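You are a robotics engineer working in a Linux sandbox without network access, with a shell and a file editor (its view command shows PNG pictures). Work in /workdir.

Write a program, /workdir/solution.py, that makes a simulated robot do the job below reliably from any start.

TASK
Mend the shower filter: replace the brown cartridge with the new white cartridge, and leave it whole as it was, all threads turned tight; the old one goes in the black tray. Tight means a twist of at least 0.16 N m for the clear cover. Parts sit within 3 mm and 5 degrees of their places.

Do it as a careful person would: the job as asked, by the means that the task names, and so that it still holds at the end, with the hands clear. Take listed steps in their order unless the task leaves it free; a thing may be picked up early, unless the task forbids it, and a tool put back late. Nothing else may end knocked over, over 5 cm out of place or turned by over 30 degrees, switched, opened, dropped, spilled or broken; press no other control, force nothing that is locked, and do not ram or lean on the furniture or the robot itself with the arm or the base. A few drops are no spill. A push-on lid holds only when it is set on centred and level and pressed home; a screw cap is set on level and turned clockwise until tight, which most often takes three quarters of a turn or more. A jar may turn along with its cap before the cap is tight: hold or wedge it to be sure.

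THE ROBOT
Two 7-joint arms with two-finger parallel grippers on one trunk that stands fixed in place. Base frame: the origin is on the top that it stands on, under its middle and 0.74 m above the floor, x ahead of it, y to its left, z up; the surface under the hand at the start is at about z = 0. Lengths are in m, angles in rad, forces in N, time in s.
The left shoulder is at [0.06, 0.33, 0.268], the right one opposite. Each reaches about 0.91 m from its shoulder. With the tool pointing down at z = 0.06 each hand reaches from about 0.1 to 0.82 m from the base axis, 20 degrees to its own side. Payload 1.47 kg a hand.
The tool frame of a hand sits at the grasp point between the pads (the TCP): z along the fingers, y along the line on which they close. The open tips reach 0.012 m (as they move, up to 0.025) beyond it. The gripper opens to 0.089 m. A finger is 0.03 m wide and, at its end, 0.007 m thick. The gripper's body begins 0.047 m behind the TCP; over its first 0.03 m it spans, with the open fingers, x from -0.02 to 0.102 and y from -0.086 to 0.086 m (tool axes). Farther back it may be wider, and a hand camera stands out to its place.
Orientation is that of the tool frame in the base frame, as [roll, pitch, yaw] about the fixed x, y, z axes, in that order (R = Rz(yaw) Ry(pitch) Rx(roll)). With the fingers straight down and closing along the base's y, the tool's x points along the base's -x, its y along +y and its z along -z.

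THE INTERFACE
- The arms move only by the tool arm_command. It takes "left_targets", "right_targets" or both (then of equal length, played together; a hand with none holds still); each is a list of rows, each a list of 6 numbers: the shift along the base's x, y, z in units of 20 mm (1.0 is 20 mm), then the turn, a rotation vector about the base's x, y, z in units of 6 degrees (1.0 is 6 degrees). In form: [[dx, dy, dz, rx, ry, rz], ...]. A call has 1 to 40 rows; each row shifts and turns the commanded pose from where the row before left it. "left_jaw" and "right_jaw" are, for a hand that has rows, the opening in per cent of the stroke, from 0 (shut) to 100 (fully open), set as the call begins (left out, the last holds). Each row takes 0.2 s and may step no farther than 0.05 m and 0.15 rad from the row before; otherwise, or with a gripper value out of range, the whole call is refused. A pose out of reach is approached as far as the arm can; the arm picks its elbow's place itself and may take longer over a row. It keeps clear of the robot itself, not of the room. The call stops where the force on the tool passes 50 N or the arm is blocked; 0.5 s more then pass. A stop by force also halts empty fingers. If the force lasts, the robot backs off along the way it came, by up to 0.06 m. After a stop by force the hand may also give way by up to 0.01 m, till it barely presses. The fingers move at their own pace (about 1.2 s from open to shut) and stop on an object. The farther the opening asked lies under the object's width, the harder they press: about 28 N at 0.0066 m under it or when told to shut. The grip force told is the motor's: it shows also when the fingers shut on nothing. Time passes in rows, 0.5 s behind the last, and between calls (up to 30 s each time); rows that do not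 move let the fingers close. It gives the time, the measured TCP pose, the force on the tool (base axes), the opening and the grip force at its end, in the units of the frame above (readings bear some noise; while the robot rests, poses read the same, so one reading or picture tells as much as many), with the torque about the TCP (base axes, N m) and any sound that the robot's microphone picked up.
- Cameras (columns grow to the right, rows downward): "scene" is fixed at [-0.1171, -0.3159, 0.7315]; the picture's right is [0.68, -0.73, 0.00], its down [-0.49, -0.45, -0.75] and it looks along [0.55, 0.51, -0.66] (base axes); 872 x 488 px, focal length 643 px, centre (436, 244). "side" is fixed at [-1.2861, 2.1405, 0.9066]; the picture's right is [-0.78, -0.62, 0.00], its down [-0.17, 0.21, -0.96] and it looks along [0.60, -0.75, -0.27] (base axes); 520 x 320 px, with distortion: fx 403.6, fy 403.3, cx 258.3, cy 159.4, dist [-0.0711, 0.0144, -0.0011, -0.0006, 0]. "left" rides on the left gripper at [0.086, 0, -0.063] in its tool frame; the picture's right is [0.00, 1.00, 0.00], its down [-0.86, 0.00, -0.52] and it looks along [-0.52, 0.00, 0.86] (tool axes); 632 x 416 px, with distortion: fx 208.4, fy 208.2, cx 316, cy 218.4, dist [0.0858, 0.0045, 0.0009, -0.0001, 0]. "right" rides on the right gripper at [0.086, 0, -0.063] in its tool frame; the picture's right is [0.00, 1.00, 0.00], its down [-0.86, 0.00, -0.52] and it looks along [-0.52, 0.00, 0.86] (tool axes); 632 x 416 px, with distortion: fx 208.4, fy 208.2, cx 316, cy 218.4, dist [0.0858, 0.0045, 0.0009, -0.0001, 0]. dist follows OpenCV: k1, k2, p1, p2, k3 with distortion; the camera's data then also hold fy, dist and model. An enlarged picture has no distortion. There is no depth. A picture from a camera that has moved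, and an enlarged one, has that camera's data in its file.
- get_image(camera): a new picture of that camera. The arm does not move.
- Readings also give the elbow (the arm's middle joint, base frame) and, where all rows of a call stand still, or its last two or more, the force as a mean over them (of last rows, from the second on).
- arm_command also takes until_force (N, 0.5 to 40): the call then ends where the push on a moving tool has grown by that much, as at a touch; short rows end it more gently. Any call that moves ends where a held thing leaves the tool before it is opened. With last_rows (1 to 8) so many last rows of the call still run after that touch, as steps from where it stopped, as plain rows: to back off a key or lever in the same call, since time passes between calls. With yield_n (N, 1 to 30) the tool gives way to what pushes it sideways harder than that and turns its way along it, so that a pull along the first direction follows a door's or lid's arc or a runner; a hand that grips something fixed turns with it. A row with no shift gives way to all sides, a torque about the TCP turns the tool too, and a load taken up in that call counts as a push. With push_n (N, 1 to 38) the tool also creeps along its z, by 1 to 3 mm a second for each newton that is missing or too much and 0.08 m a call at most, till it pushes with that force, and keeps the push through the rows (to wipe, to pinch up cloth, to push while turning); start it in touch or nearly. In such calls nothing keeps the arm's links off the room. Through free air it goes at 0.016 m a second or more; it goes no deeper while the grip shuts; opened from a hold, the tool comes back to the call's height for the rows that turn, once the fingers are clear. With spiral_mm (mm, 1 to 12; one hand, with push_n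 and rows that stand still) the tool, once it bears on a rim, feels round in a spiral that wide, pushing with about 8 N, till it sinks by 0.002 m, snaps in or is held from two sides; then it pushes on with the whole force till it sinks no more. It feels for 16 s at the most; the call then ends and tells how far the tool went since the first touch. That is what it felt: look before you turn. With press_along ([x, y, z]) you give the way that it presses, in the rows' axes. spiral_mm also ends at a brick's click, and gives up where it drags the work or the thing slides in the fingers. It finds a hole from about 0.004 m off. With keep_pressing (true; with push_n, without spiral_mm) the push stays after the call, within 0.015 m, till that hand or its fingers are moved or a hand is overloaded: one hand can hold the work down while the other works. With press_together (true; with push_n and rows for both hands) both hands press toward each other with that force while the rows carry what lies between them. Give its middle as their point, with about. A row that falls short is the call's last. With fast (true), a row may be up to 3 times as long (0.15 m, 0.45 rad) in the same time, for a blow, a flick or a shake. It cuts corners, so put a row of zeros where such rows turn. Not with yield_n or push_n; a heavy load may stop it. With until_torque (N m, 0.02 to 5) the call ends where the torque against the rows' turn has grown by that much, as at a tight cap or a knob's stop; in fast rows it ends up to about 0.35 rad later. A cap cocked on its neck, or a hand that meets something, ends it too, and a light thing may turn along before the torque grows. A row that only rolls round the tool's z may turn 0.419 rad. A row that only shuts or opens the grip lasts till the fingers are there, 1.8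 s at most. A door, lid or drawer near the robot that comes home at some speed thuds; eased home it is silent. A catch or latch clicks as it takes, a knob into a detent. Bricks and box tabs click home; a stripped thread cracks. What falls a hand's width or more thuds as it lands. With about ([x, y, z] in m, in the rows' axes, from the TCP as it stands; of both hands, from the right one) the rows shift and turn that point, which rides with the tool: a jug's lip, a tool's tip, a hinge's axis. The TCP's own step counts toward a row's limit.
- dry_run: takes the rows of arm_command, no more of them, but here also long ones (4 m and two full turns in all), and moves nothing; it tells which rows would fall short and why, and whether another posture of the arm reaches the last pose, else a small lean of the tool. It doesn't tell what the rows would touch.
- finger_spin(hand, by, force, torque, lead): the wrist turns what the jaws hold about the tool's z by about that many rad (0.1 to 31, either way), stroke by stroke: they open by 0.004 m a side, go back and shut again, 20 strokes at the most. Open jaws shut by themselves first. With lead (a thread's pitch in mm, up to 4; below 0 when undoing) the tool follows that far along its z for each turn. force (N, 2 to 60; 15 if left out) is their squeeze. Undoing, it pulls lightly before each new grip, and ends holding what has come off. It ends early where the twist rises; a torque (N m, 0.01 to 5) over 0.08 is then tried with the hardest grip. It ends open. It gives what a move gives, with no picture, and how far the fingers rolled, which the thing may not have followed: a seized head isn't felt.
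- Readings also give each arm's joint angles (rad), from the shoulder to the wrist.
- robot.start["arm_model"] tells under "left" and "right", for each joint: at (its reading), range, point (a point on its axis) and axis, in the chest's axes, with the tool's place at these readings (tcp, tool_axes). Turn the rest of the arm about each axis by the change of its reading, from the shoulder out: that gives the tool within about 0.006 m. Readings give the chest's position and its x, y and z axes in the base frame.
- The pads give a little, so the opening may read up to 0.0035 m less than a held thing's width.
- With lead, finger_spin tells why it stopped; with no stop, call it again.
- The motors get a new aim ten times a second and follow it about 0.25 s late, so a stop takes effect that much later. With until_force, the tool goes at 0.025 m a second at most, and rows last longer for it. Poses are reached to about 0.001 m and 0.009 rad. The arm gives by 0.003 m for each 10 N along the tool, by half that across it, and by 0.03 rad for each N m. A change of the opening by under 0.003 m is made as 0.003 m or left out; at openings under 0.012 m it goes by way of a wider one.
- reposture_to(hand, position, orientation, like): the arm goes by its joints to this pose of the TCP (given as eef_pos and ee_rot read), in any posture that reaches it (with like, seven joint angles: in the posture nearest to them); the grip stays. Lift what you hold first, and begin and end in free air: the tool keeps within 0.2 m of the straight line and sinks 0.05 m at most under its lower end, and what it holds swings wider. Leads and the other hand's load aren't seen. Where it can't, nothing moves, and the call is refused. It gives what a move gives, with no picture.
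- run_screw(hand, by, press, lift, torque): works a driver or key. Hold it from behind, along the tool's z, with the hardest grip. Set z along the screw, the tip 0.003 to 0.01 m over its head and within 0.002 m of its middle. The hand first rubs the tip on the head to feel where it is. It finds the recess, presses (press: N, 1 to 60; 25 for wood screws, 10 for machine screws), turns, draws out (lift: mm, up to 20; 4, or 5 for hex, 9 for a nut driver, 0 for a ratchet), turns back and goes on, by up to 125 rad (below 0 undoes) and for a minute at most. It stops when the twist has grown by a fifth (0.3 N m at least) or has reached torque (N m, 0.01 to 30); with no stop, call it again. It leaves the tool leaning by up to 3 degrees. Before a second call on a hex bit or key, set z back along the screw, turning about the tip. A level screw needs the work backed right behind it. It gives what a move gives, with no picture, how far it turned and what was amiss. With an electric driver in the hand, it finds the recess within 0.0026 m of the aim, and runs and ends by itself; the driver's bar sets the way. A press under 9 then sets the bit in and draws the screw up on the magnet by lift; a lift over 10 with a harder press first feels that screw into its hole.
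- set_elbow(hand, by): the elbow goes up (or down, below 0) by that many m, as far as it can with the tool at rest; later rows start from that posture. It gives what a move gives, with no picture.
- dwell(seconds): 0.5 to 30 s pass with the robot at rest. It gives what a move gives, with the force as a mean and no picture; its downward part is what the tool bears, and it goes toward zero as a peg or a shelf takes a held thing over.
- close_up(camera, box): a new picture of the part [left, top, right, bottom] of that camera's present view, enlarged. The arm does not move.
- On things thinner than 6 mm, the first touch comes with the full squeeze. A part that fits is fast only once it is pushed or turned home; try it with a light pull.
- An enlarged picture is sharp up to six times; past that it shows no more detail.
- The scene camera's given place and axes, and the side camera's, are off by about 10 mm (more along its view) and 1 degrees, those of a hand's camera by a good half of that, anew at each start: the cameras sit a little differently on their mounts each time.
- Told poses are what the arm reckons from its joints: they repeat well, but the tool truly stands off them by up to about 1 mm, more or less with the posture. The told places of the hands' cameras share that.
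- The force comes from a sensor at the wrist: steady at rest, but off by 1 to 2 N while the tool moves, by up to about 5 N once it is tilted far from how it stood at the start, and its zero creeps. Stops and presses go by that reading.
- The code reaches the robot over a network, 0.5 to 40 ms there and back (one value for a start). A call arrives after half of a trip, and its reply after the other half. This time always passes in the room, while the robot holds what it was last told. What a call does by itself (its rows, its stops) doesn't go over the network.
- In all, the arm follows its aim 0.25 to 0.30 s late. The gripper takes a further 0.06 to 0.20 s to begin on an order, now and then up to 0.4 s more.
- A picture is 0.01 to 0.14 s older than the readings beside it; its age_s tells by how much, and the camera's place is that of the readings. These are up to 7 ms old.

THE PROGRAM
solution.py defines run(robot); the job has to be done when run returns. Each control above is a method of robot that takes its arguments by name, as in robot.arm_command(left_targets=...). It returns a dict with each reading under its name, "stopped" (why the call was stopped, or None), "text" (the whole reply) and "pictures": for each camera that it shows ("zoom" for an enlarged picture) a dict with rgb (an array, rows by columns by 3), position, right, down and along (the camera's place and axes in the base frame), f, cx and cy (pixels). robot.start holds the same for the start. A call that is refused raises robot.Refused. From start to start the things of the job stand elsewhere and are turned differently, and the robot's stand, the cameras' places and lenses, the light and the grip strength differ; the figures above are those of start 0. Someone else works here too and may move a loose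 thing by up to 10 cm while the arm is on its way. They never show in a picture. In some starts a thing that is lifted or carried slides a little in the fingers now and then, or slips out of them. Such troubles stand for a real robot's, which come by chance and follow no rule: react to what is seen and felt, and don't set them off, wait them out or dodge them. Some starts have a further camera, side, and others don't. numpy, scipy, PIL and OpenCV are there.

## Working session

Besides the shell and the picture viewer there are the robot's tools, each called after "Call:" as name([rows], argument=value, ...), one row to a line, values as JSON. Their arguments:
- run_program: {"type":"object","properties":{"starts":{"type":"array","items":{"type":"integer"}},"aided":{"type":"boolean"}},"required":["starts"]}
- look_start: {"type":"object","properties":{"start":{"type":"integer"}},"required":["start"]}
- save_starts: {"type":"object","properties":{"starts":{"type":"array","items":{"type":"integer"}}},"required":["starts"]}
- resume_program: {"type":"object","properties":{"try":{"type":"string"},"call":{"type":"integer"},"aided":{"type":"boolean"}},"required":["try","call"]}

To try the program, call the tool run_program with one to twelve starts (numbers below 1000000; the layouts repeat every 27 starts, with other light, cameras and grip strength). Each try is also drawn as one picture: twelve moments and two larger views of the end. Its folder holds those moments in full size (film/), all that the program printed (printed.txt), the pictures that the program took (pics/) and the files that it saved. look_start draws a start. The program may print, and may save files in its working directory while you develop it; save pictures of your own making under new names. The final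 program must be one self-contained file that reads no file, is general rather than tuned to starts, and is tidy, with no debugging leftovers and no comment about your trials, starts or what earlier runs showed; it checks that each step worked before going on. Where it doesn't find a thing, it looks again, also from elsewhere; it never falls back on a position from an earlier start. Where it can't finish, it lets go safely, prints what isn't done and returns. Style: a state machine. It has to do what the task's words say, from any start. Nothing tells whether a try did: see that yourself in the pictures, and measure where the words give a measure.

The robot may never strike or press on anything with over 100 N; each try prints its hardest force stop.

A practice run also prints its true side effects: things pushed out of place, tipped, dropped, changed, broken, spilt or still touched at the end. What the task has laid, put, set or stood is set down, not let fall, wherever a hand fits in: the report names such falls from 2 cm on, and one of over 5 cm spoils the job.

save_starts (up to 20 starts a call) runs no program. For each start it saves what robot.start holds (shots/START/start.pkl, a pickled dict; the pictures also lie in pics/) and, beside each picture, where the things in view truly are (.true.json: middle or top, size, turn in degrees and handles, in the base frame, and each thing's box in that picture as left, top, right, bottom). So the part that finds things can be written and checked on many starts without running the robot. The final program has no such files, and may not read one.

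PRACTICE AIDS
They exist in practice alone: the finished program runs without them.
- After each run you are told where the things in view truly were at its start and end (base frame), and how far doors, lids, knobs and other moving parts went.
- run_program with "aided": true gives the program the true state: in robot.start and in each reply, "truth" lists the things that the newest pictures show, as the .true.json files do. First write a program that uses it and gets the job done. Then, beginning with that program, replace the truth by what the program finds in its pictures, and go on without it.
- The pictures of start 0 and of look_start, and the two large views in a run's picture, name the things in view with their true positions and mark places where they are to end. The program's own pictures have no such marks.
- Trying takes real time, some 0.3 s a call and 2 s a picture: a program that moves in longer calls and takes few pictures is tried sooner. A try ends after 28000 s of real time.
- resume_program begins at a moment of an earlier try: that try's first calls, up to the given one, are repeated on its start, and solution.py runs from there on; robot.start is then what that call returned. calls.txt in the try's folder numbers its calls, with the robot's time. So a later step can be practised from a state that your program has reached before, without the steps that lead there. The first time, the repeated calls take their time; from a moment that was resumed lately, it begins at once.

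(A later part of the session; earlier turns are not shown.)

Call:
run_program(starts=[17,18,20,21,23], aided=true)

```text
start 17: the program ran to its end; ended at 743 s after 519 calls; force stops 0; side effects: none; picture: runs/026_start17/film.png
truly, at the start (base frame, m): shower filter body middle [0.392, 0.151, 0.024], turned -93.0 degrees; white cartridge middle [0.288, 0.283, 0.054], turned -92.0 degrees; steel sieve middle [0.392, 0.151, 0.087], turned -93.0 degrees; red seal middle [0.392, 0.151, 0.097], turned -93.0 degrees; clear cover middle [0.392, 0.151, 0.078], turned -93.0 degrees; brown cartridge middle [0.392, 0.151, 0.061], turned -93.0 degrees; black tray top [0.303, -0.057, 0.005], turned -78.0 degrees; black tray middle [0.303, -0.057, 0.011], turned -78.0 degrees; shower filter leaflet middle [0.584, 0.151, 0.133], turned -80.0 degrees; spares tray middle [0.319, 0.327, 0.008], turned -92.0 degrees
truly, at the end (base frame, m): shower filter body middle [0.4, 0.148, 0.024], turned -69.0 degrees; white cartridge middle [0.401, 0.147, 0.061], turned -132.0 degrees; steel sieve middle [0.4, 0.147, 0.087], turned 150.0 degrees; red seal middle [0.401, 0.147, 0.097], turned 126.0 degrees; clear cover middle [0.4, 0.148, 0.078], turned 13.0 degrees; brown cartridge middle [0.303, -0.058, 0.025], turned 30.0 degrees; black tray top [0.303, -0.057, 0.005], turned -78.0 degrees; spares tray middle [0.319, 0.327, 0.008], turned -92.0 degrees; toy boat middle [0.25, 0.7, 0.018], turned -20.0 degrees
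INJECTED drop cover park/set_down/feel/glide [0.2823 0.1072 0.1492]
park: the cover slipped from the fingers
INJECTED drop seal pull/lift/rise/glide [0.3995 0.1474 0.1192]
pull: the seal slipped from the fingers
INJECTED drop brown cartridge pull/withdraw/glide [0.3986 0.1491 0.1484]
discard: the brown cartridge slipped from the fingers
Done: the cartridge is replaced and the cover tightened with at least 0.26 N m.
SUMMARY calls 519 pictures 131 setbacks {('PARK', 'cover'): 1, ('PULL', 'seal'): 1, ('DISCARD', 'brown cartridge'): 1} cpu 70

start 18: the program ran to its end; ended at 871 s after 626 calls; force stops 0; side effects: none; picture: runs/026_start18/film.png
truly, at the start (base frame, m): shower filter body middle [0.288, 0.112, 0.024], turned -66.0 degrees; white cartridge middle [0.302, 0.333, 0.054], turned -91.0 degrees; steel sieve middle [0.288, 0.112, 0.087], turned -66.0 degrees; red seal middle [0.288, 0.112, 0.097], turned -66.0 degrees; clear cover middle [0.288, 0.112, 0.078], turned -66.0 degrees; brown cartridge middle [0.288, 0.112, 0.061], turned -66.0 degrees; black tray top [0.331, -0.066, 0.005], turned -72.0 degrees; shower filter leaflet middle [0.576, 0.057, 0.133], turned -91.0 degrees; spares tray middle [0.332, 0.378, 0.008], turned -91.0 degrees; black tray middle [0.331, -0.066, 0.011], turned -72.0 degrees
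truly, at the end (base frame, m): shower filter body middle [0.304, 0.101, 0.024], turned 56.0 degrees; white cartridge middle [0.304, 0.101, 0.061], turned -157.0 degrees; steel sieve middle [0.304, 0.102, 0.087], turned 40.0 degrees; red seal middle [0.304, 0.101, 0.097], turned 17.0 degrees; clear cover middle [0.304, 0.101, 0.078], turned -113.0 degrees; brown cartridge middle [0.331, -0.068, 0.054], turned -28.0 degrees; black tray top [0.331, -0.066, 0.005], turned -72.0 degrees; spares tray middle [0.332, 0.378, 0.008], turned -91.0 degrees; toy boat middle [0.25, 0.7, 0.018], turned -20.0 degrees
INJECTED drop cover park/travel/swing [0.2941 0.1072 0.1503]
park: the cover slipped from the fingers
loosen: the filter turns along with its cover
INJECTED drop brown cartridge pull/withdraw/jaw/rest [0.3016 0.1049 0.1504]
discard: the brown cartridge slipped from the fingers
INJECTED drop seal fit/approach/travel/swing [0.1808 0.0649 0.1496]
fit: the seal slipped from the fingers
Done: the cartridge is replaced and the cover tightened with at least 0.25 N m.
SUMMARY calls 626 pictures 132 setbacks {('PARK', 'cover'): 1, ('LOOSEN', 'cover'): 1, ('DISCARD', 'brown cartridge'): 1, ('FIT', 'seal'): 1} cpu 71

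start 20: the program ran to its end; ended at 387 s after 269 calls; force stops 0; side effects: none; picture: runs/026_start20/film.png
truly, at the start (base frame, m): shower filter body middle [0.404, 0.112, 0.024], turned -82.0 degrees; white cartridge middle [0.288, 0.306, 0.054], turned -87.0 degrees; steel sieve middle [0.404, 0.112, 0.087], turned -82.0 degrees; red seal middle [0.404, 0.112, 0.097], turned -82.0 degrees; clear cover middle [0.404, 0.112, 0.078], turned -82.0 degrees; brown cartridge middle [0.404, 0.112, 0.061], turned -82.0 degrees; black tray top [0.297, -0.062, 0.005], turned -98.0 degrees; black tray middle [0.297, -0.062, 0.011], turned -98.0 degrees; spares tray middle [0.316, 0.352, 0.008], turned -87.0 degrees; shower filter leaflet middle [0.587, 0.226, 0.133], turned -85.0 degrees
truly, at the end (base frame, m): shower filter body middle [0.417, 0.116, 0.024], turned 40.0 degrees; white cartridge middle [0.288, 0.306, 0.054], turned -87.0 degrees; steel sieve middle [0.417, 0.116, 0.087], turned 40.0 degrees; red seal middle [0.476, -0.095, 0.014], turned -96.0 degrees; clear cover middle [0.301, 0.153, 0.043], turned -81.0 degrees; brown cartridge middle [0.417, 0.116, 0.061], turned 40.0 degrees; black tray top [0.297, -0.062, 0.005], turned -98.0 degrees; spares tray middle [0.316, 0.352, 0.008], turned -87.0 degrees; toy boat middle [0.25, 0.7, 0.018], turned -20.0 degrees
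INJECTED drop cover unscrew/lift/rise/glide [0.4105 0.11   0.1151]
unscrew: the cover slipped from the fingers
loosen: the filter turns along with its cover
INJECTED drop seal park/set_down/feel/glide [ 0.4964 -0.0649  0.1501]
park: the seal slipped from the fingers
pick: the left arm has no clear way
pick: the left arm has no clear way
pick: the left arm has no clear way
pick: the left arm has no clear way
pick: the left arm has no clear way
pick: the left arm has no clear way
Not done: the white cartridge is not fitted; the sieve is not fitted; the seal is not fitted; the cover is not fitted; the brown cartridge is not in the black tray; the cover is not tightened.
SUMMARY calls 269 pictures 56 setbacks {('UNSCREW', 'cover'): 1, ('LOOSEN', 'cover'): 1, ('PARK', 'seal'): 1, ('PICK', 'seal'): 6} cpu 40

start 21: the program ran to its end; ended at 685 s after 497 calls; force stops 1, the hardest at 50 N; side effects: none; picture: runs/026_start21/film.png
truly, at the start (base frame, m): shower filter body middle [0.267, 0.132, 0.024], turned -116.0 degrees; white cartridge middle [0.293, 0.311, 0.054], turned -88.0 degrees; steel sieve middle [0.267, 0.132, 0.087], turned -116.0 degrees; red seal middle [0.267, 0.132, 0.097], turned -116.0 degrees; clear cover middle [0.267, 0.132, 0.078], turned -116.0 degrees; brown cartridge middle [0.267, 0.132, 0.061], turned -116.0 degrees; black tray top [0.254, -0.065, 0.005], turned -75.0 degrees; black tray middle [0.254, -0.065, 0.011], turned -75.0 degrees; shower filter leaflet middle [0.591, 0.22, 0.133], turned -98.0 degrees; spares tray middle [0.322, 0.356, 0.008], turned -88.0 degrees
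truly, at the end (base frame, m): shower filter body middle [0.275, 0.126, 0.024], turned -114.0 degrees; white cartridge middle [0.275, 0.125, 0.061], turned -167.0 degrees; steel sieve middle [0.276, 0.125, 0.087], turned -154.0 degrees; red seal middle [0.276, 0.125, 0.097], turned -74.0 degrees; clear cover middle [0.275, 0.126, 0.078], turned 26.0 degrees; brown cartridge middle [0.254, -0.067, 0.054], turned 94.0 degrees; black tray top [0.254, -0.065, 0.005], turned -75.0 degrees; spares tray middle [0.322, 0.356, 0.008], turned -88.0 degrees; toy boat middle [0.25, 0.7, 0.018], turned -20.0 degrees
INJECTED drop seal park/set_down/feel/glide [0.3908 0.1091 0.1499]
park: the seal slipped from the fingers
INJECTED drop sieve park/set_down/settle/glide [0.3922 0.1623 0.1507]
park: the sieve slipped from the fingers
INJECTED drop brown cartridge pull/withdraw/glide [0.2721 0.1287 0.1496]
discard: the brown cartridge slipped from the fingers
Done: the cartridge is replaced and the cover tightened with at least 0.26 N m.
SUMMARY calls 497 pictures 122 setbacks {('PARK', 'seal'): 1, ('PARK', 'sieve'): 1, ('DISCARD', 'brown cartridge'): 1} cpu 58

start 23: the program ran to its end; ended at 581 s after 486 calls; force stops 0; side effects: none; picture: runs/026_start23/film.png
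truly, at the start (base frame, m): shower filter body middle [0.503, 0.093, 0.024], turned 64.0 degrees; white cartridge middle [0.468, -0.084, 0.054], turned 83.0 degrees; steel sieve middle [0.503, 0.093, 0.087], turned 64.0 degrees; red seal middle [0.503, 0.093, 0.097], turned 64.0 degrees; clear cover middle [0.503, 0.093, 0.078], turned 64.0 degrees; brown cartridge middle [0.503, 0.093, 0.061], turned 64.0 degrees; black tray top [0.487, 0.317, 0.005], turned 58.0 degrees; spares tray middle [0.433, -0.125, 0.008], turned 83.0 degrees; shower filter leaflet middle [0.181, 0.025, 0.133], turned 91.0 degrees; black tray middle [0.487, 0.317, 0.011], turned 58.0 degrees
truly, at the end (base frame, m): shower filter body middle [0.504, 0.096, 0.024], turned 93.0 degrees; white cartridge middle [0.468, -0.084, 0.054], turned 83.0 degrees; steel sieve middle [0.503, 0.096, 0.087], turned 93.0 degrees; red seal middle [0.504, 0.096, 0.097], turned 93.0 degrees; clear cover middle [0.33, 0.231, 0.029], turned -8.0 degrees; brown cartridge middle [0.504, 0.096, 0.061], turned 93.0 degrees; black tray top [0.49, 0.324, 0.005], turned 58.0 degrees; folding card middle [0.175, -0.695, 0.132], turned 88.0 degrees; toy boat middle [0.5, -0.45, 0.018], turned 160.0 degrees; black tray middle [0.49, 0.324, 0.011], turned 58.0 degrees
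park: the cover slipped from the fingers
search: the cover is nowhere to be seen
INJECTED drop cover park/travel/swing [0.4009 0.1148 0.1806]
park: the cover slipped from the fingers
  REFUSED reposture_to it found no way there; nothing moved [1.3003009970651715, 0.2864488423464051, -0.0003589424789229635, 1.4997559619054415, 9.271988831204761e-05, 1.3553878650096727, -1.5584336783936634]
  REFUSED reposture_to it found no way there; nothing moved [1.3003009970651707, 0.2864488423464051, -0.0003589424789219812, 1.4997559619054415, 9.271988831174418e-05, 1.3553878650096727, -1.858433678393663]
search: the cover is nowhere to be seen
Not done: the white cartridge is not fitted; the sieve is not fitted; the seal is not fitted; the cover is not fitted; the brown cartridge is not in the black tray; the cover is not tightened.
SUMMARY calls 484 pictures 324 setbacks {('PARK', 'cover'): 2, ('SEARCH', 'cover'): 2} cpu 242
```

```bash
cd /workdir/dev && wc -l src/*.py && cat build.sh && cat src/p3.py
```

```text
   82 src/debug.py
  542 src/p1.py
  310 src/p2a.py
  256 src/p2b.py
  635 src/p3.py
   39 src/stub.py
 1864 total
#!/bin/bash
# build.sh stub|debug|final
cd /workdir/dev/src
case $1 in
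 stub) cat p1.py stub.py p3.py debug.py;;
 debug) cat p1.py p2a.py p2b.py p3.py debug.py;;
 final) cat p1.py p2a.py p2b.py p3.py;;
esac > /workdir/solution.py
python3 -m pyflakes /workdir/solution.py 2>/dev/null; python3 -c "import ast;ast.parse(open('/workdir/solution.py').read())"; wc -l /workdir/solution.py


# --------------------------------------------------------------------- job

ORDER = (NEW, SIEVE, SEAL, COVER)
PUSH_FITS = {NEW: 22, SEAL: 8}  # the push that the grip gives them; the finger tips do the rest
HOLDS = {SEAL: (0.066, 0.040), OLD: (0.054, 0.049)}  # height and width of what the helper grips
HEADINGS = np.arange(-180, 180, 10) * DEG
CRUISE = 0.15             # height at which fingers and loads pass over all parts
REACH = 0.65              # how far from under its shoulder a hand works from above
LOOKOUT = 0.36            # height at which the hands pass over the leaflet
LOOKOUTS = [(0.27, 0.2, 0), (0.45, 0.2, 180), (0.36, 0.3, -90), (0.36, 0.12, -135),
            (0.52, 0.3, -120), (0.22, 0.3, -45)]  # x, y and heading of the left hand
COVER_OPENING = 0.08
THREAD = 3 * 2 * np.pi    # turn of the cover from free to seated
THREAD_RISE = 0.009
THREAD_DRAG = 0.13        # the most that the thread's friction adds to the twist under a firm push
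TIGHT, AIMED_TWIST = 0.16, 0.21
FIRM_PUSH, LIGHT_PUSH = 36, 10  # the table's friction under these holds the body still


class State(Enum):
    SURVEY = auto()
    DECIDE = auto()
    CALIBRATE = auto()
    LOOSEN = auto()
    UNSCREW = auto()
    PULL = auto()
    PICK = auto()
    PARK = auto()
    DISCARD = auto()
    FIT = auto()
    PRESS = auto()
    SCREW = auto()
    TIGHTEN = auto()
    CHECK = auto()
    RECOVER = auto()
    SEARCH = auto()
    FINISH = auto()
    DONE = auto()


def grip_poses(thing, heading, lean=0.0):
    """Tool poses over a part, with the part lifted, and at the part."""
    part, axes = PARTS[thing.kind], hand_axes(heading, lean)
    if thing.fallen:
        tips = thing.middle + axes[:, 2] * min(0.008, part.height / 3)
    else:
        tips = thing.foot + thing.axes[:, 2] * (part.grip_at + 0.015 * abs(axes[:, 0] @ thing.axes[:, 2]))
    tcp = tips - axes[:, 2] * tip_reach(thing.grip_width)
    return [(tcp + Z * rise, axes) for rise in (max(CRUISE - tips[2], 0.04), CRUISE - thing.bottom, 0)]


def righting_lean(axis):
    """The lean of the hand that turns an axis, given in tool axes, upward."""
    return np.arctan2(-axis[0], -axis[2])


def place_poses(load, spot, heading):
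    """Tool poses that hold a load beside a spot, over it and on it: upright, or else lying."""
    lean = righting_lean(load.axes[:, 2])
    upright = -78 * DEG < lean < 55 * DEG
    axes = hand_axes(heading, lean if upright else lean - np.copysign(np.pi / 2, lean))
    held, over = load.moved(0, axes), at_height(spot, CRUISE)
    base = held.foot if upright else at_height(held.middle, held.bottom)
    return [(point - base, axes) for point in (over + 0.025 * turn(Z, heading) @ X, over, spot)]


def hold_poses(foot, kind, heading, dip):
    """The helper's way in from the side to what it grips while a part is pulled."""
    height, width = HOLDS[kind]
    axes = hand_axes(heading, dip - np.pi / 2)
    tcp = at_height(foot, height) + axes[:, 2] * (0.008 - tip_reach(width))
    aside = tcp - 0.05 * axes[:, 2]
    return [(aside + 0.1 * Z - 0.04 * axes[:, 2], axes), (aside, axes), (tcp, axes)]


class Job:
    """The state machine; each state is the method of its name and returns the next state."""

    def __init__(self, robot):
        readings = dict(robot.start)
        self.arms = [Arm(robot, side, readings) for side in ("left", "right")]
        self.arm = self.worker = self.arms[0]
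        self.scene = Scene(self.arms)
        self.things, self.stack = self.scene.things, self.scene.stack
        self.planner = Planner(self.arms, self.things)
        self.part = None     # the part in work
        self.lost = None     # the thing to search for
        self.seated = True   # whether the top part of the stack is known to be home
        self.afresh = False  # whether the part in work is to be put down and taken anew
        self.twist = 0.0     # with which the cover was tightened
        self.checked = False
        self.setbacks = Counter()

    def run(self):
        state = State.SURVEY
        while state is not State.DONE:
            try:
                state = getattr(self, state.name.lower())()
            except (Stuck, self.arm.robot.Refused) as trouble:
                print(f"{state.name.lower()}: {trouble}")
                state = self.set_back(state, trouble)
        print(self.report())

    def set_back(self, state, trouble):
        if state is State.FINISH:
            return State.DONE
        self.setbacks[state, self.part] += 1
        count = self.setbacks[state, self.part]
        if isinstance(trouble, Lost):
            self.lost, self.afresh = trouble.thing.kind, False
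            self.things[self.lost] = trouble.thing
        elif state in (State.FIT, State.SCREW) or state is State.PRESS and self.part != NEW:
            self.afresh = count % 2 == 0
        return State.RECOVER if count <= (1 if state in (State.SURVEY, State.SEARCH) else 5) else State.FINISH

    def report(self):
        if self.checked:
            return f"Done: the cartridge is replaced and the cover tightened with at least {self.twist:.2f} N m."
        left = [f"the {name} is not fitted" for name in ORDER if name not in self.stack or NEW not in self.stack]
        left += [] if self.scrapped() else [f"the {OLD} is not in the {SCRAP}"]
        left += [] if self.twist >= TIGHT else [f"the {COVER} is not tightened"]
        return "Not done: " + "; ".join(left or ["the result is not confirmed"]) + "."

    def scrapped(self):
        return OLD in self.things and OLD not in self.stack and self.things[SCRAP].covers(self.things[OLD].middle)

    def astray(self, name):
        """Whether a loose part has to be moved before the work goes on."""
        thing = self.things[name]
        if name == OLD:
            return not self.scrapped()
        gap = self.things[BODY].distance(at_height(thing.middle, 0.02)) - PARTS[name].radius
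        return thing.fallen or gap < 0.012 or self.things[SCRAP].covers(thing.middle)

    # States.

    def survey(self):
        """Find the things from above and share out the work between the hands."""
        for arm in self.arms:
            arm.rise(max(LOOKOUT - arm.tcp[2], 0.0))
        views = []
        for x, y, heading in LOOKOUTS:
            for arm in self.arms:
                with suppress(NoWay):
                    self.look_from(arm, np.array([x, y * arm.outward, LOOKOUT]), heading * DEG * arm.outward)
                views.append(self.scene.look(arm))
            missing = self.scene.discover(views) if len(views) > 2 else BODY
            if not missing:
                self.arm = self.worker = min(self.arms, key=lambda arm: norm(self.things[NEW].foot - arm.shoulder))
                self.stand_by(self.helper)
                return State.DECIDE
        raise Stuck(f"the {missing} is nowhere to be seen")

    def decide(self):
        """Choose the next step, its part and its hand from where the parts are."""
        if self.lost:
            return State.SEARCH
        wanted = ORDER[min(len(self.stack), 3)]
        if self.arm.load:
            self.part = self.arm.load.kind
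            ready = self.part == wanted and self.scrapped() and self.arm is self.worker and not self.afresh
            return State.DISCARD if self.part == OLD else State.FIT if ready else State.PARK
        strays = [name for name in (*ORDER, OLD) if name not in self.stack and self.astray(name)]
        if strays:
            self.part, state = strays[0], State.PICK
        elif OLD in self.stack or self.afresh and not self.seated:
            self.part = self.stack[-1]
            state = {COVER: State.LOOSEN, SIEVE: State.PICK}.get(self.part, State.PULL)
        elif not self.seated:
            self.part = self.stack[-1]
            state = State.SCREW if self.part == COVER else State.PRESS
        else:
            self.part = wanted
            state = State.PICK if wanted not in self.stack else State.TIGHTEN if self.twist < TIGHT else State.CHECK
        self.use(self.hand_for(self.part))
        return state if self.arm.calibrated else State.CALIBRATE

    def calibrate(self):
        """Find how the camera sits on the hand by viewing the filter from three sides."""
        arm, sightings = self.arm, []
        inward, turns = bearing(arm.shoulder - self.things[BODY].foot), np.linspace(-0.6, 0.6, 5)
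        for side in np.array([2.0, 0, -2.0]) * np.copysign(1, wrap(arm.heading - inward)):
            options = [[(at_height(self.things[BODY].foot, 0.17), hand_axes(inward + side + by))] for by in turns]
            with suppress(NoWay):
                self.planner.travel(arm, self.planner.plans(arm, options, rolls=(0,), bias=5 * np.abs(turns), gap=0.015))
                sightings.append(self.scene.locate(arm, BODY))
        if len(sightings) < 2:
            raise NoWay("the hand cannot get round the filter")
        self.scene.calibrate(arm, sightings)
        return State.DECIDE

    def loosen(self):
        """Break the cover loose while pressing the filter onto the table."""
        arm = self.arm
        zero = self.clamp_cover(self.sweep()[0])
        for step in range(12):
            arm.spin(5 * DEG, 0.045, push_n=FIRM_PUSH, keep_pressing=True)
            if step >= 3 and zero - arm.twist < 0.15:
                arm.ease()
                return State.UNSCREW
        arm.ease()
        arm.spin(-60 * DEG, 0.1)
        raise Stuck("the filter turns along with its cover")

    def unscrew(self):
        """Turn the cover until it lifts off without the filter's weight."""
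        arm, (low, high), turned = self.arm, self.sweep(), 0.0
        while turned < 2 * THREAD:
            zero = self.regrip(low, THREAD_RISE * min(turned / THREAD, 1))
            arm.spin(high - low, push_n=LIGHT_PUSH)
            arm.ease()
            turned += high - low
            if turned > THREAD + 1.0:
                standing = arm.tcp
                arm.rise(0.008, pace=0.004)
                arm.rest(3)
                if zero - arm.push < 2.5:
                    self.scene.shift(BODY, at_height(standing - self.things[BODY].foot, 0))
                    self.things[COVER].foot = at_height(arm.tcp, PARTS[COVER].seat + THREAD_RISE + 0.008)
                    self.lift(COVER)
                    return State.DECIDE
                arm.feel(standing - 0.004 * Z, 3.0, pace=0.002)
        raise Stuck("the cover does not come off")

    def pull(self):
        """Pull the top part out of its push fit while the helper holds what is under it."""
        arm, helper, name = self.arm, self.helper, self.part
        for _ in range(3):
            planned = self.things[BODY].foot
            heading, dip, lean = self.team_up(name)
            if norm(self.scene.locate(arm, name).group[0].foot - planned) < 0.012:
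                break
            self.stand_by(helper)
        else:
            raise Stuck("the filter does not stay in one place")
        helper.jaw(HOLDS[name][1] + 0.022)
        for tcp, axes in hold_poses(self.things[BODY].foot, name, heading, dip)[1:]:
            if not helper.feel(tcp, 6.0, axes):
                raise Stuck("the helper meets something on its way")
        helper.grip(HOLDS[name][1], BODY)
        sighting = self.scene.sight(arm, self.scene.group(name))
        if sighting.fit > CLEAR:
            self.scene.note(sighting.group)
        self.grasp(name, heading, lean)
        self.lift(name)
        self.withdraw(helper)
        return State.DECIDE

    def pick(self):
        """Take up a loose part, with the fingers as nearly along its axis as there is room for."""
        name, thing = self.part, self.things[self.part]
        leans = (0, -10, 10) if name in (SIEVE, SEAL) else (0, -10, 10, -20, 20, -35)
        askew = thing.tilt > 0.1
        turns = (0, np.pi) if np.sin(thing.tilt) > 0.1 else HEADINGS

        def ways():
            along = bearing(self.things[name].axes[:, 2]) if len(turns) == 2 else 0
            return [(along + by, lean * DEG) for by, lean in product(turns, range(-55, 30, 5) if askew else leans)]

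        slants = [way[1] if name == OLD else righting_lean(thing.axes[:, 2] @ hand_axes(*way)) for way in ways()]
        index = self.approach(name, lambda: [grip_poses(self.things[name], *way) for way in ways()],
                              thing.grip_width + 0.022, bias=8 * np.abs(slants))
        self.afresh |= thing.fallen
        self.grasp(name, *ways()[index])
        self.lift(name)
        return State.DECIDE

    def park(self):
        """Put the held part on a free spot near the filter."""
        for _ in range(3):
            plans, spots = self.parking()
            plan = self.planner.travel(self.arm, plans)
            self.scene.review(self.arm)
            if self.room_at(spots[plan.option]) > -0.01:
                self.set_down(spots[plan.option])
                return State.DECIDE
        raise Stuck(f"there is no room for the {self.part}")

    def discard(self):
        """Put the old cartridge in the black tray, or else where the other hand can take it."""
        if not self.reaches(self.arm, SCRAP):
            return State.PARK
        self.approach(SCRAP, lambda: [place_poses(self.arm.load, self.things[SCRAP].foot + Z * TRAY_FLOOR, h)
                                      for h in HEADINGS])
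        self.set_down(self.things[SCRAP].foot + Z * TRAY_FLOOR)
        return State.DECIDE

    def fit(self):
        """Lower the held part onto the filter until it is engaged."""
        arm, name, part = self.arm, self.part, PARTS[self.part]

        def poses(height, heading):
            return place_poses(arm.load, at_height(self.scene.carrier(name).axis_at(part.mouth), height), heading)

        heading = HEADINGS[self.approach(BODY, lambda: [poses(part.seat, h) for h in HEADINGS])]
        self.scene.inspect(arm)
        arm.settle(*poses(part.mouth + 0.008, heading)[-1], within=0.0005)
        home = poses(part.seat, heading)[-1][0]
        engaged = {COVER: part.seat + THREAD_RISE + 0.002, SEAL: part.mouth + 0.002}.get(name, part.mouth - 0.003)
        arm.feel(home, 3.0, pace=0.002)
        if arm.carried().foot[2] > engaged:
            arm.rest(4, push_n=LIGHT_PUSH, spiral_mm=4, press_along=[0, 0, -1])
            arm.ease()
        if arm.carried().foot[2] < engaged:
            arm.bear(home[2], PUSH_FITS.get(name, 4))
            arm.ease()
            self.scene.inspect(arm)
        height = arm.carried().foot[2]
        if height > engaged:
< truncated lines 329-353 >
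....regrip(high, THREAD_RISE * max(1 - stroke * (high - low) / THREAD, 0))
        self.let_cover_go()
        self.touch_top(COVER)
        return State.DECIDE

    def tighten(self):
        """Turn the seated cover until the wrist has twice felt the aimed twist."""
        arm, (low, high) = self.arm, self.sweep()
        zero = self.clamp_cover(min(high, (low + high) / 2 + 0.7))
        place, twists = arm.tcp, [0.0, 0.0]
        while len(twists) < 22 and twists[-2] < AIMED_TWIST:
            step = np.r_[at_height(place - arm.tcp, 0), -0.07 * Z] / 2
            arm.rows([step, step, np.zeros(6)], push_n=FIRM_PUSH, keep_pressing=True)
            twists = sorted([*twists, arm.twist - zero - THREAD_DRAG])
        arm.ease()
        self.let_cover_go()
        self.twist = twists[-2]
        if self.twist < TIGHT:
            raise Stuck("the cover does not get tight")
        return State.DECIDE

    def check(self):
        """See that the old cartridge is in its tray and the filter stands closed."""
        for name in (OLD, BODY):
            self.use(self.worker if name == BODY else self.hand_for(name))
            self.view_from_above(name)
        self.checked = self.scrapped()
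        return State.FINISH if self.checked else State.DECIDE

    def recover(self):
        """Get both hands free and up after a setback."""
        self.back_off(self.arm)
        if self.things:
            self.withdraw(self.planner.other(self.arm))
        return State.DECIDE if self.things else State.SURVEY

    def search(self):
        """Look for a lost thing from its last place, and then from farther and farther round it."""
        name, last = self.lost, self.things[self.lost]
        places = [(last.middle, self.arm.heading + by) for by in (0, 2)]
        places += [(spot, 2.0 * i) for i, spot in enumerate(sorted(grid(WORKPLACE[0], (0.22, 0.44), 0.21),
                                                                   key=lambda spot: norm(spot - last.middle)))]
        for spot, heading in places:
            with suppress(NoWay):
                self.use(self.arm if norm((spot - self.arm.shoulder)[:2]) < REACH else self.planner.other(self.arm))
                self.look_from(self.arm, at_height(spot, 0.22), heading, or_higher=(0.07, 0.14))
                self.arm.spread(self.arm.opening if self.arm.load else STROKE)
                if self.scene.seek(self.arm, name):
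                    self.lost, self.seated = None, self.seated and name not in self.stack
                    return State.DECIDE
        raise Stuck(f"the {name} is nowhere to be seen")

    def finish(self):
        """Put down what is held and take the hands away."""
        self.back_off(self.arm)
        with suppress(Stuck):
            self.withdraw(self.planner.other(self.arm))
            if self.arm.load:
                self.park()
        if self.arm.load:
            self.arm.feel(at_height(self.arm.tcp, 0))
            self.release()
        self.stand_by(self.arm)
        return State.DONE

    # Choices.

    @property
    def helper(self):
        return self.planner.other(self.worker)

    def reaches(self, arm, *names):
        return all(norm((self.things[name].foot - arm.shoulder)[:2]) < REACH for name in names)

    def hand_for(self, name):
        if name in self.stack:
            return self.worker
        if name == OLD and self.reaches(self.helper, OLD, SCRAP) and not self.reaches(self.worker, SCRAP):
            return self.helper
        return self.worker if self.reaches(self.worker, name) else self.helper

    def sweep(self):
        """The widest range of headings through which the worker can turn on the cover."""
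        cover = Thing(COVER, at_height(self.things[BODY].foot, 0.02))
        headings = bearing(self.arm.shoulder - cover.foot) + np.linspace(-2.7, 2.7, 37)
        plans = self.planner.plans(self.arm, [grip_poses(cover, h)[::2] for h in headings], rolls=(0,),
                                   opening=COVER_OPENING, touching=self.scene.names(BODY), gap=0.012)
        clear = np.unique([plan.option for plan in plans])
        run = max(np.split(clear, np.flatnonzero(np.diff(clear) > 1) + 1), key=len)
        if len(run) < 8:
            raise NoWay("there is no room to turn the cover")
        return headings[run[0]], headings[run[-1]]

    def team_plans(self, name):
        """Ways, best first, in which the helper holds the filter and the worker grips a part on it."""
        home, touching, teams = self.things[BODY].foot, self.scene.names(BODY), []
        sides, leans = list(product(HEADINGS, np.array([12, 17, 22]) * DEG)), np.array([0, 6, 11, 16]) * DEG
        over_tray = bearing(self.things[SCRAP].foot - home)
        holds = self.planner.plans(self.helper, [hold_poses(home, name, *side) for side in sides],
                                   bias=[abs(wrap(heading - over_tray)) + 5 * dip for heading, dip in sides],
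                                   other_q=np.zeros(7), opening=HOLDS[name][1] + 0.022, touching=touching)
        for hold in holds[:30]:
            options = [grip_poses(self.things[name], sides[hold.option][0], lean) for lean in leans]
            grips = self.planner.plans(self.worker, options, bias=10 * leans, other_q=hold.postures[[0, 2, 2]],
                                       opening=PARTS[name].grip_width + 0.022, touching=touching)
            teams += [(sides[hold.option], hold, leans[grip.option], grip) for grip in grips[:1]]
        if not teams:
            raise NoWay("the hands cannot both get at the filter")
        return sorted(teams, key=lambda team: team[1].cost + team[3].cost)

    def room_at(self, spot):
        """By how much a spot has more room than a part and the hand that takes it need."""
        wanted = {LEAFLET: 0.06, SCRAP: 0.04, SPARES: 0.04, SIEVE: 0.055, SEAL: 0.055, BODY: 0.06}
        room = []
        for name, thing in self.things.items():
            gap = thing.distance(at_height(spot, max(thing.middle[2], 0.01)))
            if name in TRAYS:
                gap = (np.abs((spot - thing.foot) @ thing.axes)[:2] - TRAYS[name][:2]).max()
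                gap = abs(gap + TRAY_WALL / 2) if name == SPARES else gap
            room.append(gap - wanted.get(name, 0.085))
        return min(room)

    def parking(self):
        """Plans to stand the load on free spots that leave the helper's way open, and their spots."""
        arm, other, home = self.arm, self.planner.other(self.arm), self.things[BODY].foot
        known = [a.shoulder for a in self.arms] + [p for thing in self.things.values() for p in thing.corners()]
        hull = cv2.convexHull(np.float32(known)[:, :2] * 1000)
        spots = [home + (x, y, 0) for x, y in product(np.arange(-0.3, 0.31, 0.02), repeat=2)]
        spots = [at_height(s, self.scene.floor(s)) for s in spots
                 if cv2.pointPolygonTest(hull, tuple(s[:2] * 1000), True) > 10 and self.room_at(s) > 0]
        taker = other if self.part == OLD else self.worker
        spots = [s for s in spots if norm((s - taker.shoulder)[:2]) < REACH - 0.03]
        for name in set(HOLDS) & set(self.stack):
            middles, radii, _ = self.helper.balls(self.team_plans(name)[0][1].postures, STROKE)
            spots = [s for s in spots if (Thing(self.part, s).distance(middles) - radii).min() > 0.03]
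        cost = [20 * norm(s - home) - 60 * min(self.room_at(s), 0.02) for s in spots]
        options = [(cost[i], spots[i], h) for i in np.argsort(cost)[:60] for h in HEADINGS[::3]]
        if not options:
            raise NoWay(f"there is no room for the {self.part}")
        cost, spots, _ = zip(*options)
        poses = [place_poses(arm.load, spot, heading) for _, spot, heading in options]
        return self.planner.plans(arm, poses, bias=np.array(cost), touching=[self.part],
                                  opening=PARTS[self.part].grip_width + 0.022), spots

    # Moves that the states share.

    def use(self, arm):
        if arm is not self.arm:
            self.stand_by(self.arm)
            self.arm = arm

    def look_from(self, arm, tcp, heading, or_higher=()):
        ways = list(product(np.linspace(-0.9, 0.9, 7), (0, *or_higher)))
        options = [[(tcp + Z * rise, hand_axes(heading + by))] for by, rise in ways]
        self.planner.travel(arm, self.planner.plans(arm, options, bias=np.abs(ways) @ (5, 40), gap=0.015))

    def view_from_above(self, name):
        self.look_from(self.arm, at_height(self.things[name].middle, CRUISE + 0.025), self.arm.heading, (0.1, 0.2))
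        self.scene.locate(self.arm, name)

    def team_up(self, name):
        """Bring both hands near a mounted part; tell their heading, the helper's dip and the worker's lean."""
        teams = self.team_plans(name)
        for (heading, dip), hold, lean, grip in teams[3 * self.setbacks[State.PULL, name] % len(teams)::2]:
            with suppress(NoWay):
                self.planner.travel(self.worker, [grip])
                self.planner.travel(self.helper, [hold])
                return heading, dip, lean
        raise NoWay("the hands cannot both get at the filter")

    def stand_by(self, arm):
        tcp = at_height(arm.shoulder + (0.27, 0.15 * arm.outward, 0), LOOKOUT + 0.02)
        if norm(arm.tcp - tcp) > 0.01:
            self.look_from(arm, tcp, -arm.outward * np.pi / 2)

    def back_off(self, arm):
        """Let go of what is not carried, and rise over all parts."""
        arm.ease()
        if not arm.load and arm.read("finger_force") > 5:
            arm.jaw(arm.opening + 0.018)
        lowest = arm.carried().bottom if arm.load else arm.tcp[2] - 0.025
        if lowest < CRUISE - 0.005:
            arm.rise(CRUISE - lowest, pace=0.01)

    def withdraw(self, arm):
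        """Let go of the filter, if the hand is at it, and leave the way it came."""
        if arm.tcp[2] < CRUISE:
            arm.jaw(max(arm.opening, 0.07))
            arm.glide(arm.tcp - 0.05 * arm.axes[:, 2], pace=0.01)
            arm.glide(arm.tcp + 0.1 * Z - 0.04 * arm.axes[:, 2])
        self.stand_by(arm)

    def approach(self, name, options, opening=None, bias=0.0):
        """Go over a thing by one of the options and see it there; tell which option it was."""
        arm = self.arm
        for _ in range(4):
            planned, touching = self.things[name].middle, self.scene.names(name)
            plans = (self.planner.plans(arm, options(), bias=bias, opening=opening, touching=touching)
                     or self.planner.plans(arm, options(), bias=bias, opening=opening, touching=[*touching, *TURNED]))
            plan = self.planner.travel(arm, plans)
            arm.spread(opening or arm.opening)
            self.scene.locate(arm, name)
            if norm(self.things[name].middle - planned) < 0.012:
                return plan.option
        raise Stuck(f"the {name} does not stay in one place")

    def grasp(self, name, heading, lean=0.0, deeper=0.0):
        """Close the hand on a part; tell the twist on the wrist just before."""
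        arm, width = self.arm, self.things[name].grip_width
        over, _, (tcp, axes) = grip_poses(self.things[name], heading, lean)
        arm.spread(width + 0.022)
        arm.settle(*over)
        if not arm.feel(tcp - deeper * Z, axes=axes):
            raise Stuck(f"the fingers meet something over the {name}")
        zero = arm.twist
        arm.grip(width, name)
        return zero

    def lift(self, name):
        arm = self.arm
        arm.take(self.things.pop(name))
        if name in self.stack:
            self.stack.remove(name)
            self.seated = True
            arm.rise(PARTS[name].mouth + 0.005 - arm.carried().foot[2], pace=0.004)
        arm.rise(CRUISE - arm.carried().bottom, pace=0.015)

    def release(self):
        arm, thing = self.arm, self.arm.carried()
        self.things[thing.kind], arm.load = thing, None
        arm.jaw(thing.grip_width + 0.014)
        arm.rise(CRUISE + 0.025 - arm.tcp[2], pace=0.015)

    def set_down(self, spot):
        arm, name = self.arm, self.part
        self.scene.inspect(arm)
        _, over, (tcp, axes) = place_poses(arm.load, spot, arm.heading)
        arm.settle(*over)
        if not arm.feel(tcp + 0.012 * Z):
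            raise Stuck(f"the {name} meets something on its way down")
        if arm.feel(tcp - 0.012 * Z, 3.0, pace=0.002):
            raise Stuck(f"nothing bears the {name}")
        self.release()
        self.afresh = False
        if not self.things[name].fallen:
            self.things[name] = Thing(name, spot)
        self.view_from_above(name)

    def touch_top(self, name, firmly=False):
        """Press on the top part of the stack, astride the stem, and feel whether it is down on its seat."""
        arm, part, thing = self.arm, PARTS[name], self.things[name]
        top = part.seat + (DRUM if name == NEW else part.height) + tip_reach(0.018)
        arm.jaw(0.018)
        arm.settle(at_height(thing.foot + thing.axes[:, 2] * part.height, CRUISE + 0.025), hand_axes(arm.heading), 0.001)
        arm.feel(at_height(arm.tcp, top - 0.006), pace=0.003)
        if firmly:
            arm.bear(top - 0.006, FIRM_PUSH)
            arm.ease()
            arm.rise(0.004)
            arm.feel(at_height(arm.tcp, top - 0.006), pace=0.002)
        proud = arm.tcp[2] - top
        arm.rise(CRUISE + 0.025 - arm.tcp[2])
        if proud < -0.004:
            self.stack.remove(name)
            self.seated = True
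            raise Lost(thing, "is not on the filter")
        self.seated = proud < 0.002
        self.things[name] = Thing(name, thing.axis_at(part.seat + (0 if self.seated else proud)), thing.axes)
        if not self.seated:
            raise Stuck(f"the {name} stands {proud * 1000:.0f} mm over its seat")

    def clamp_cover(self, heading):
        """Take the cover deep in the hand and press on it; tell the twist on the free wrist."""
        self.approach(COVER, lambda: [grip_poses(self.things[COVER], heading)], COVER_OPENING)
        zero = self.grasp(COVER, heading, deeper=0.015)
        self.arm.bear(self.arm.tcp[2] - 0.02, FIRM_PUSH - 8)
        self.arm.rest(3, push_n=FIRM_PUSH, keep_pressing=True)
        return zero

    def regrip(self, heading, rise):
        """Swing the open hand back round the cover; tell the force on the free hand."""
        arm = self.arm
        inward = bearing(arm.shoulder - arm.tcp)
        cover = Thing(COVER, at_height(arm.tcp, PARTS[COVER].seat + rise))
        arm.jaw(0.076)
        arm.glide(*grip_poses(cover, arm.heading)[-1], pace=0.01)
        arm.spin(wrap(heading - inward) - wrap(arm.heading - inward))
        arm.settle(*grip_poses(cover, heading)[-1])
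        zero = arm.push
        arm.grip(PARTS[COVER].grip_width, COVER)
        return zero

    def let_cover_go(self):
        self.scene.shift(BODY, at_height(self.arm.tcp - self.things[COVER].foot, 0))
        self.arm.jaw(0.076)
        self.arm.rise(CRUISE + 0.025 - self.arm.tcp[2])


def run(robot):
    Job(robot).run()
```

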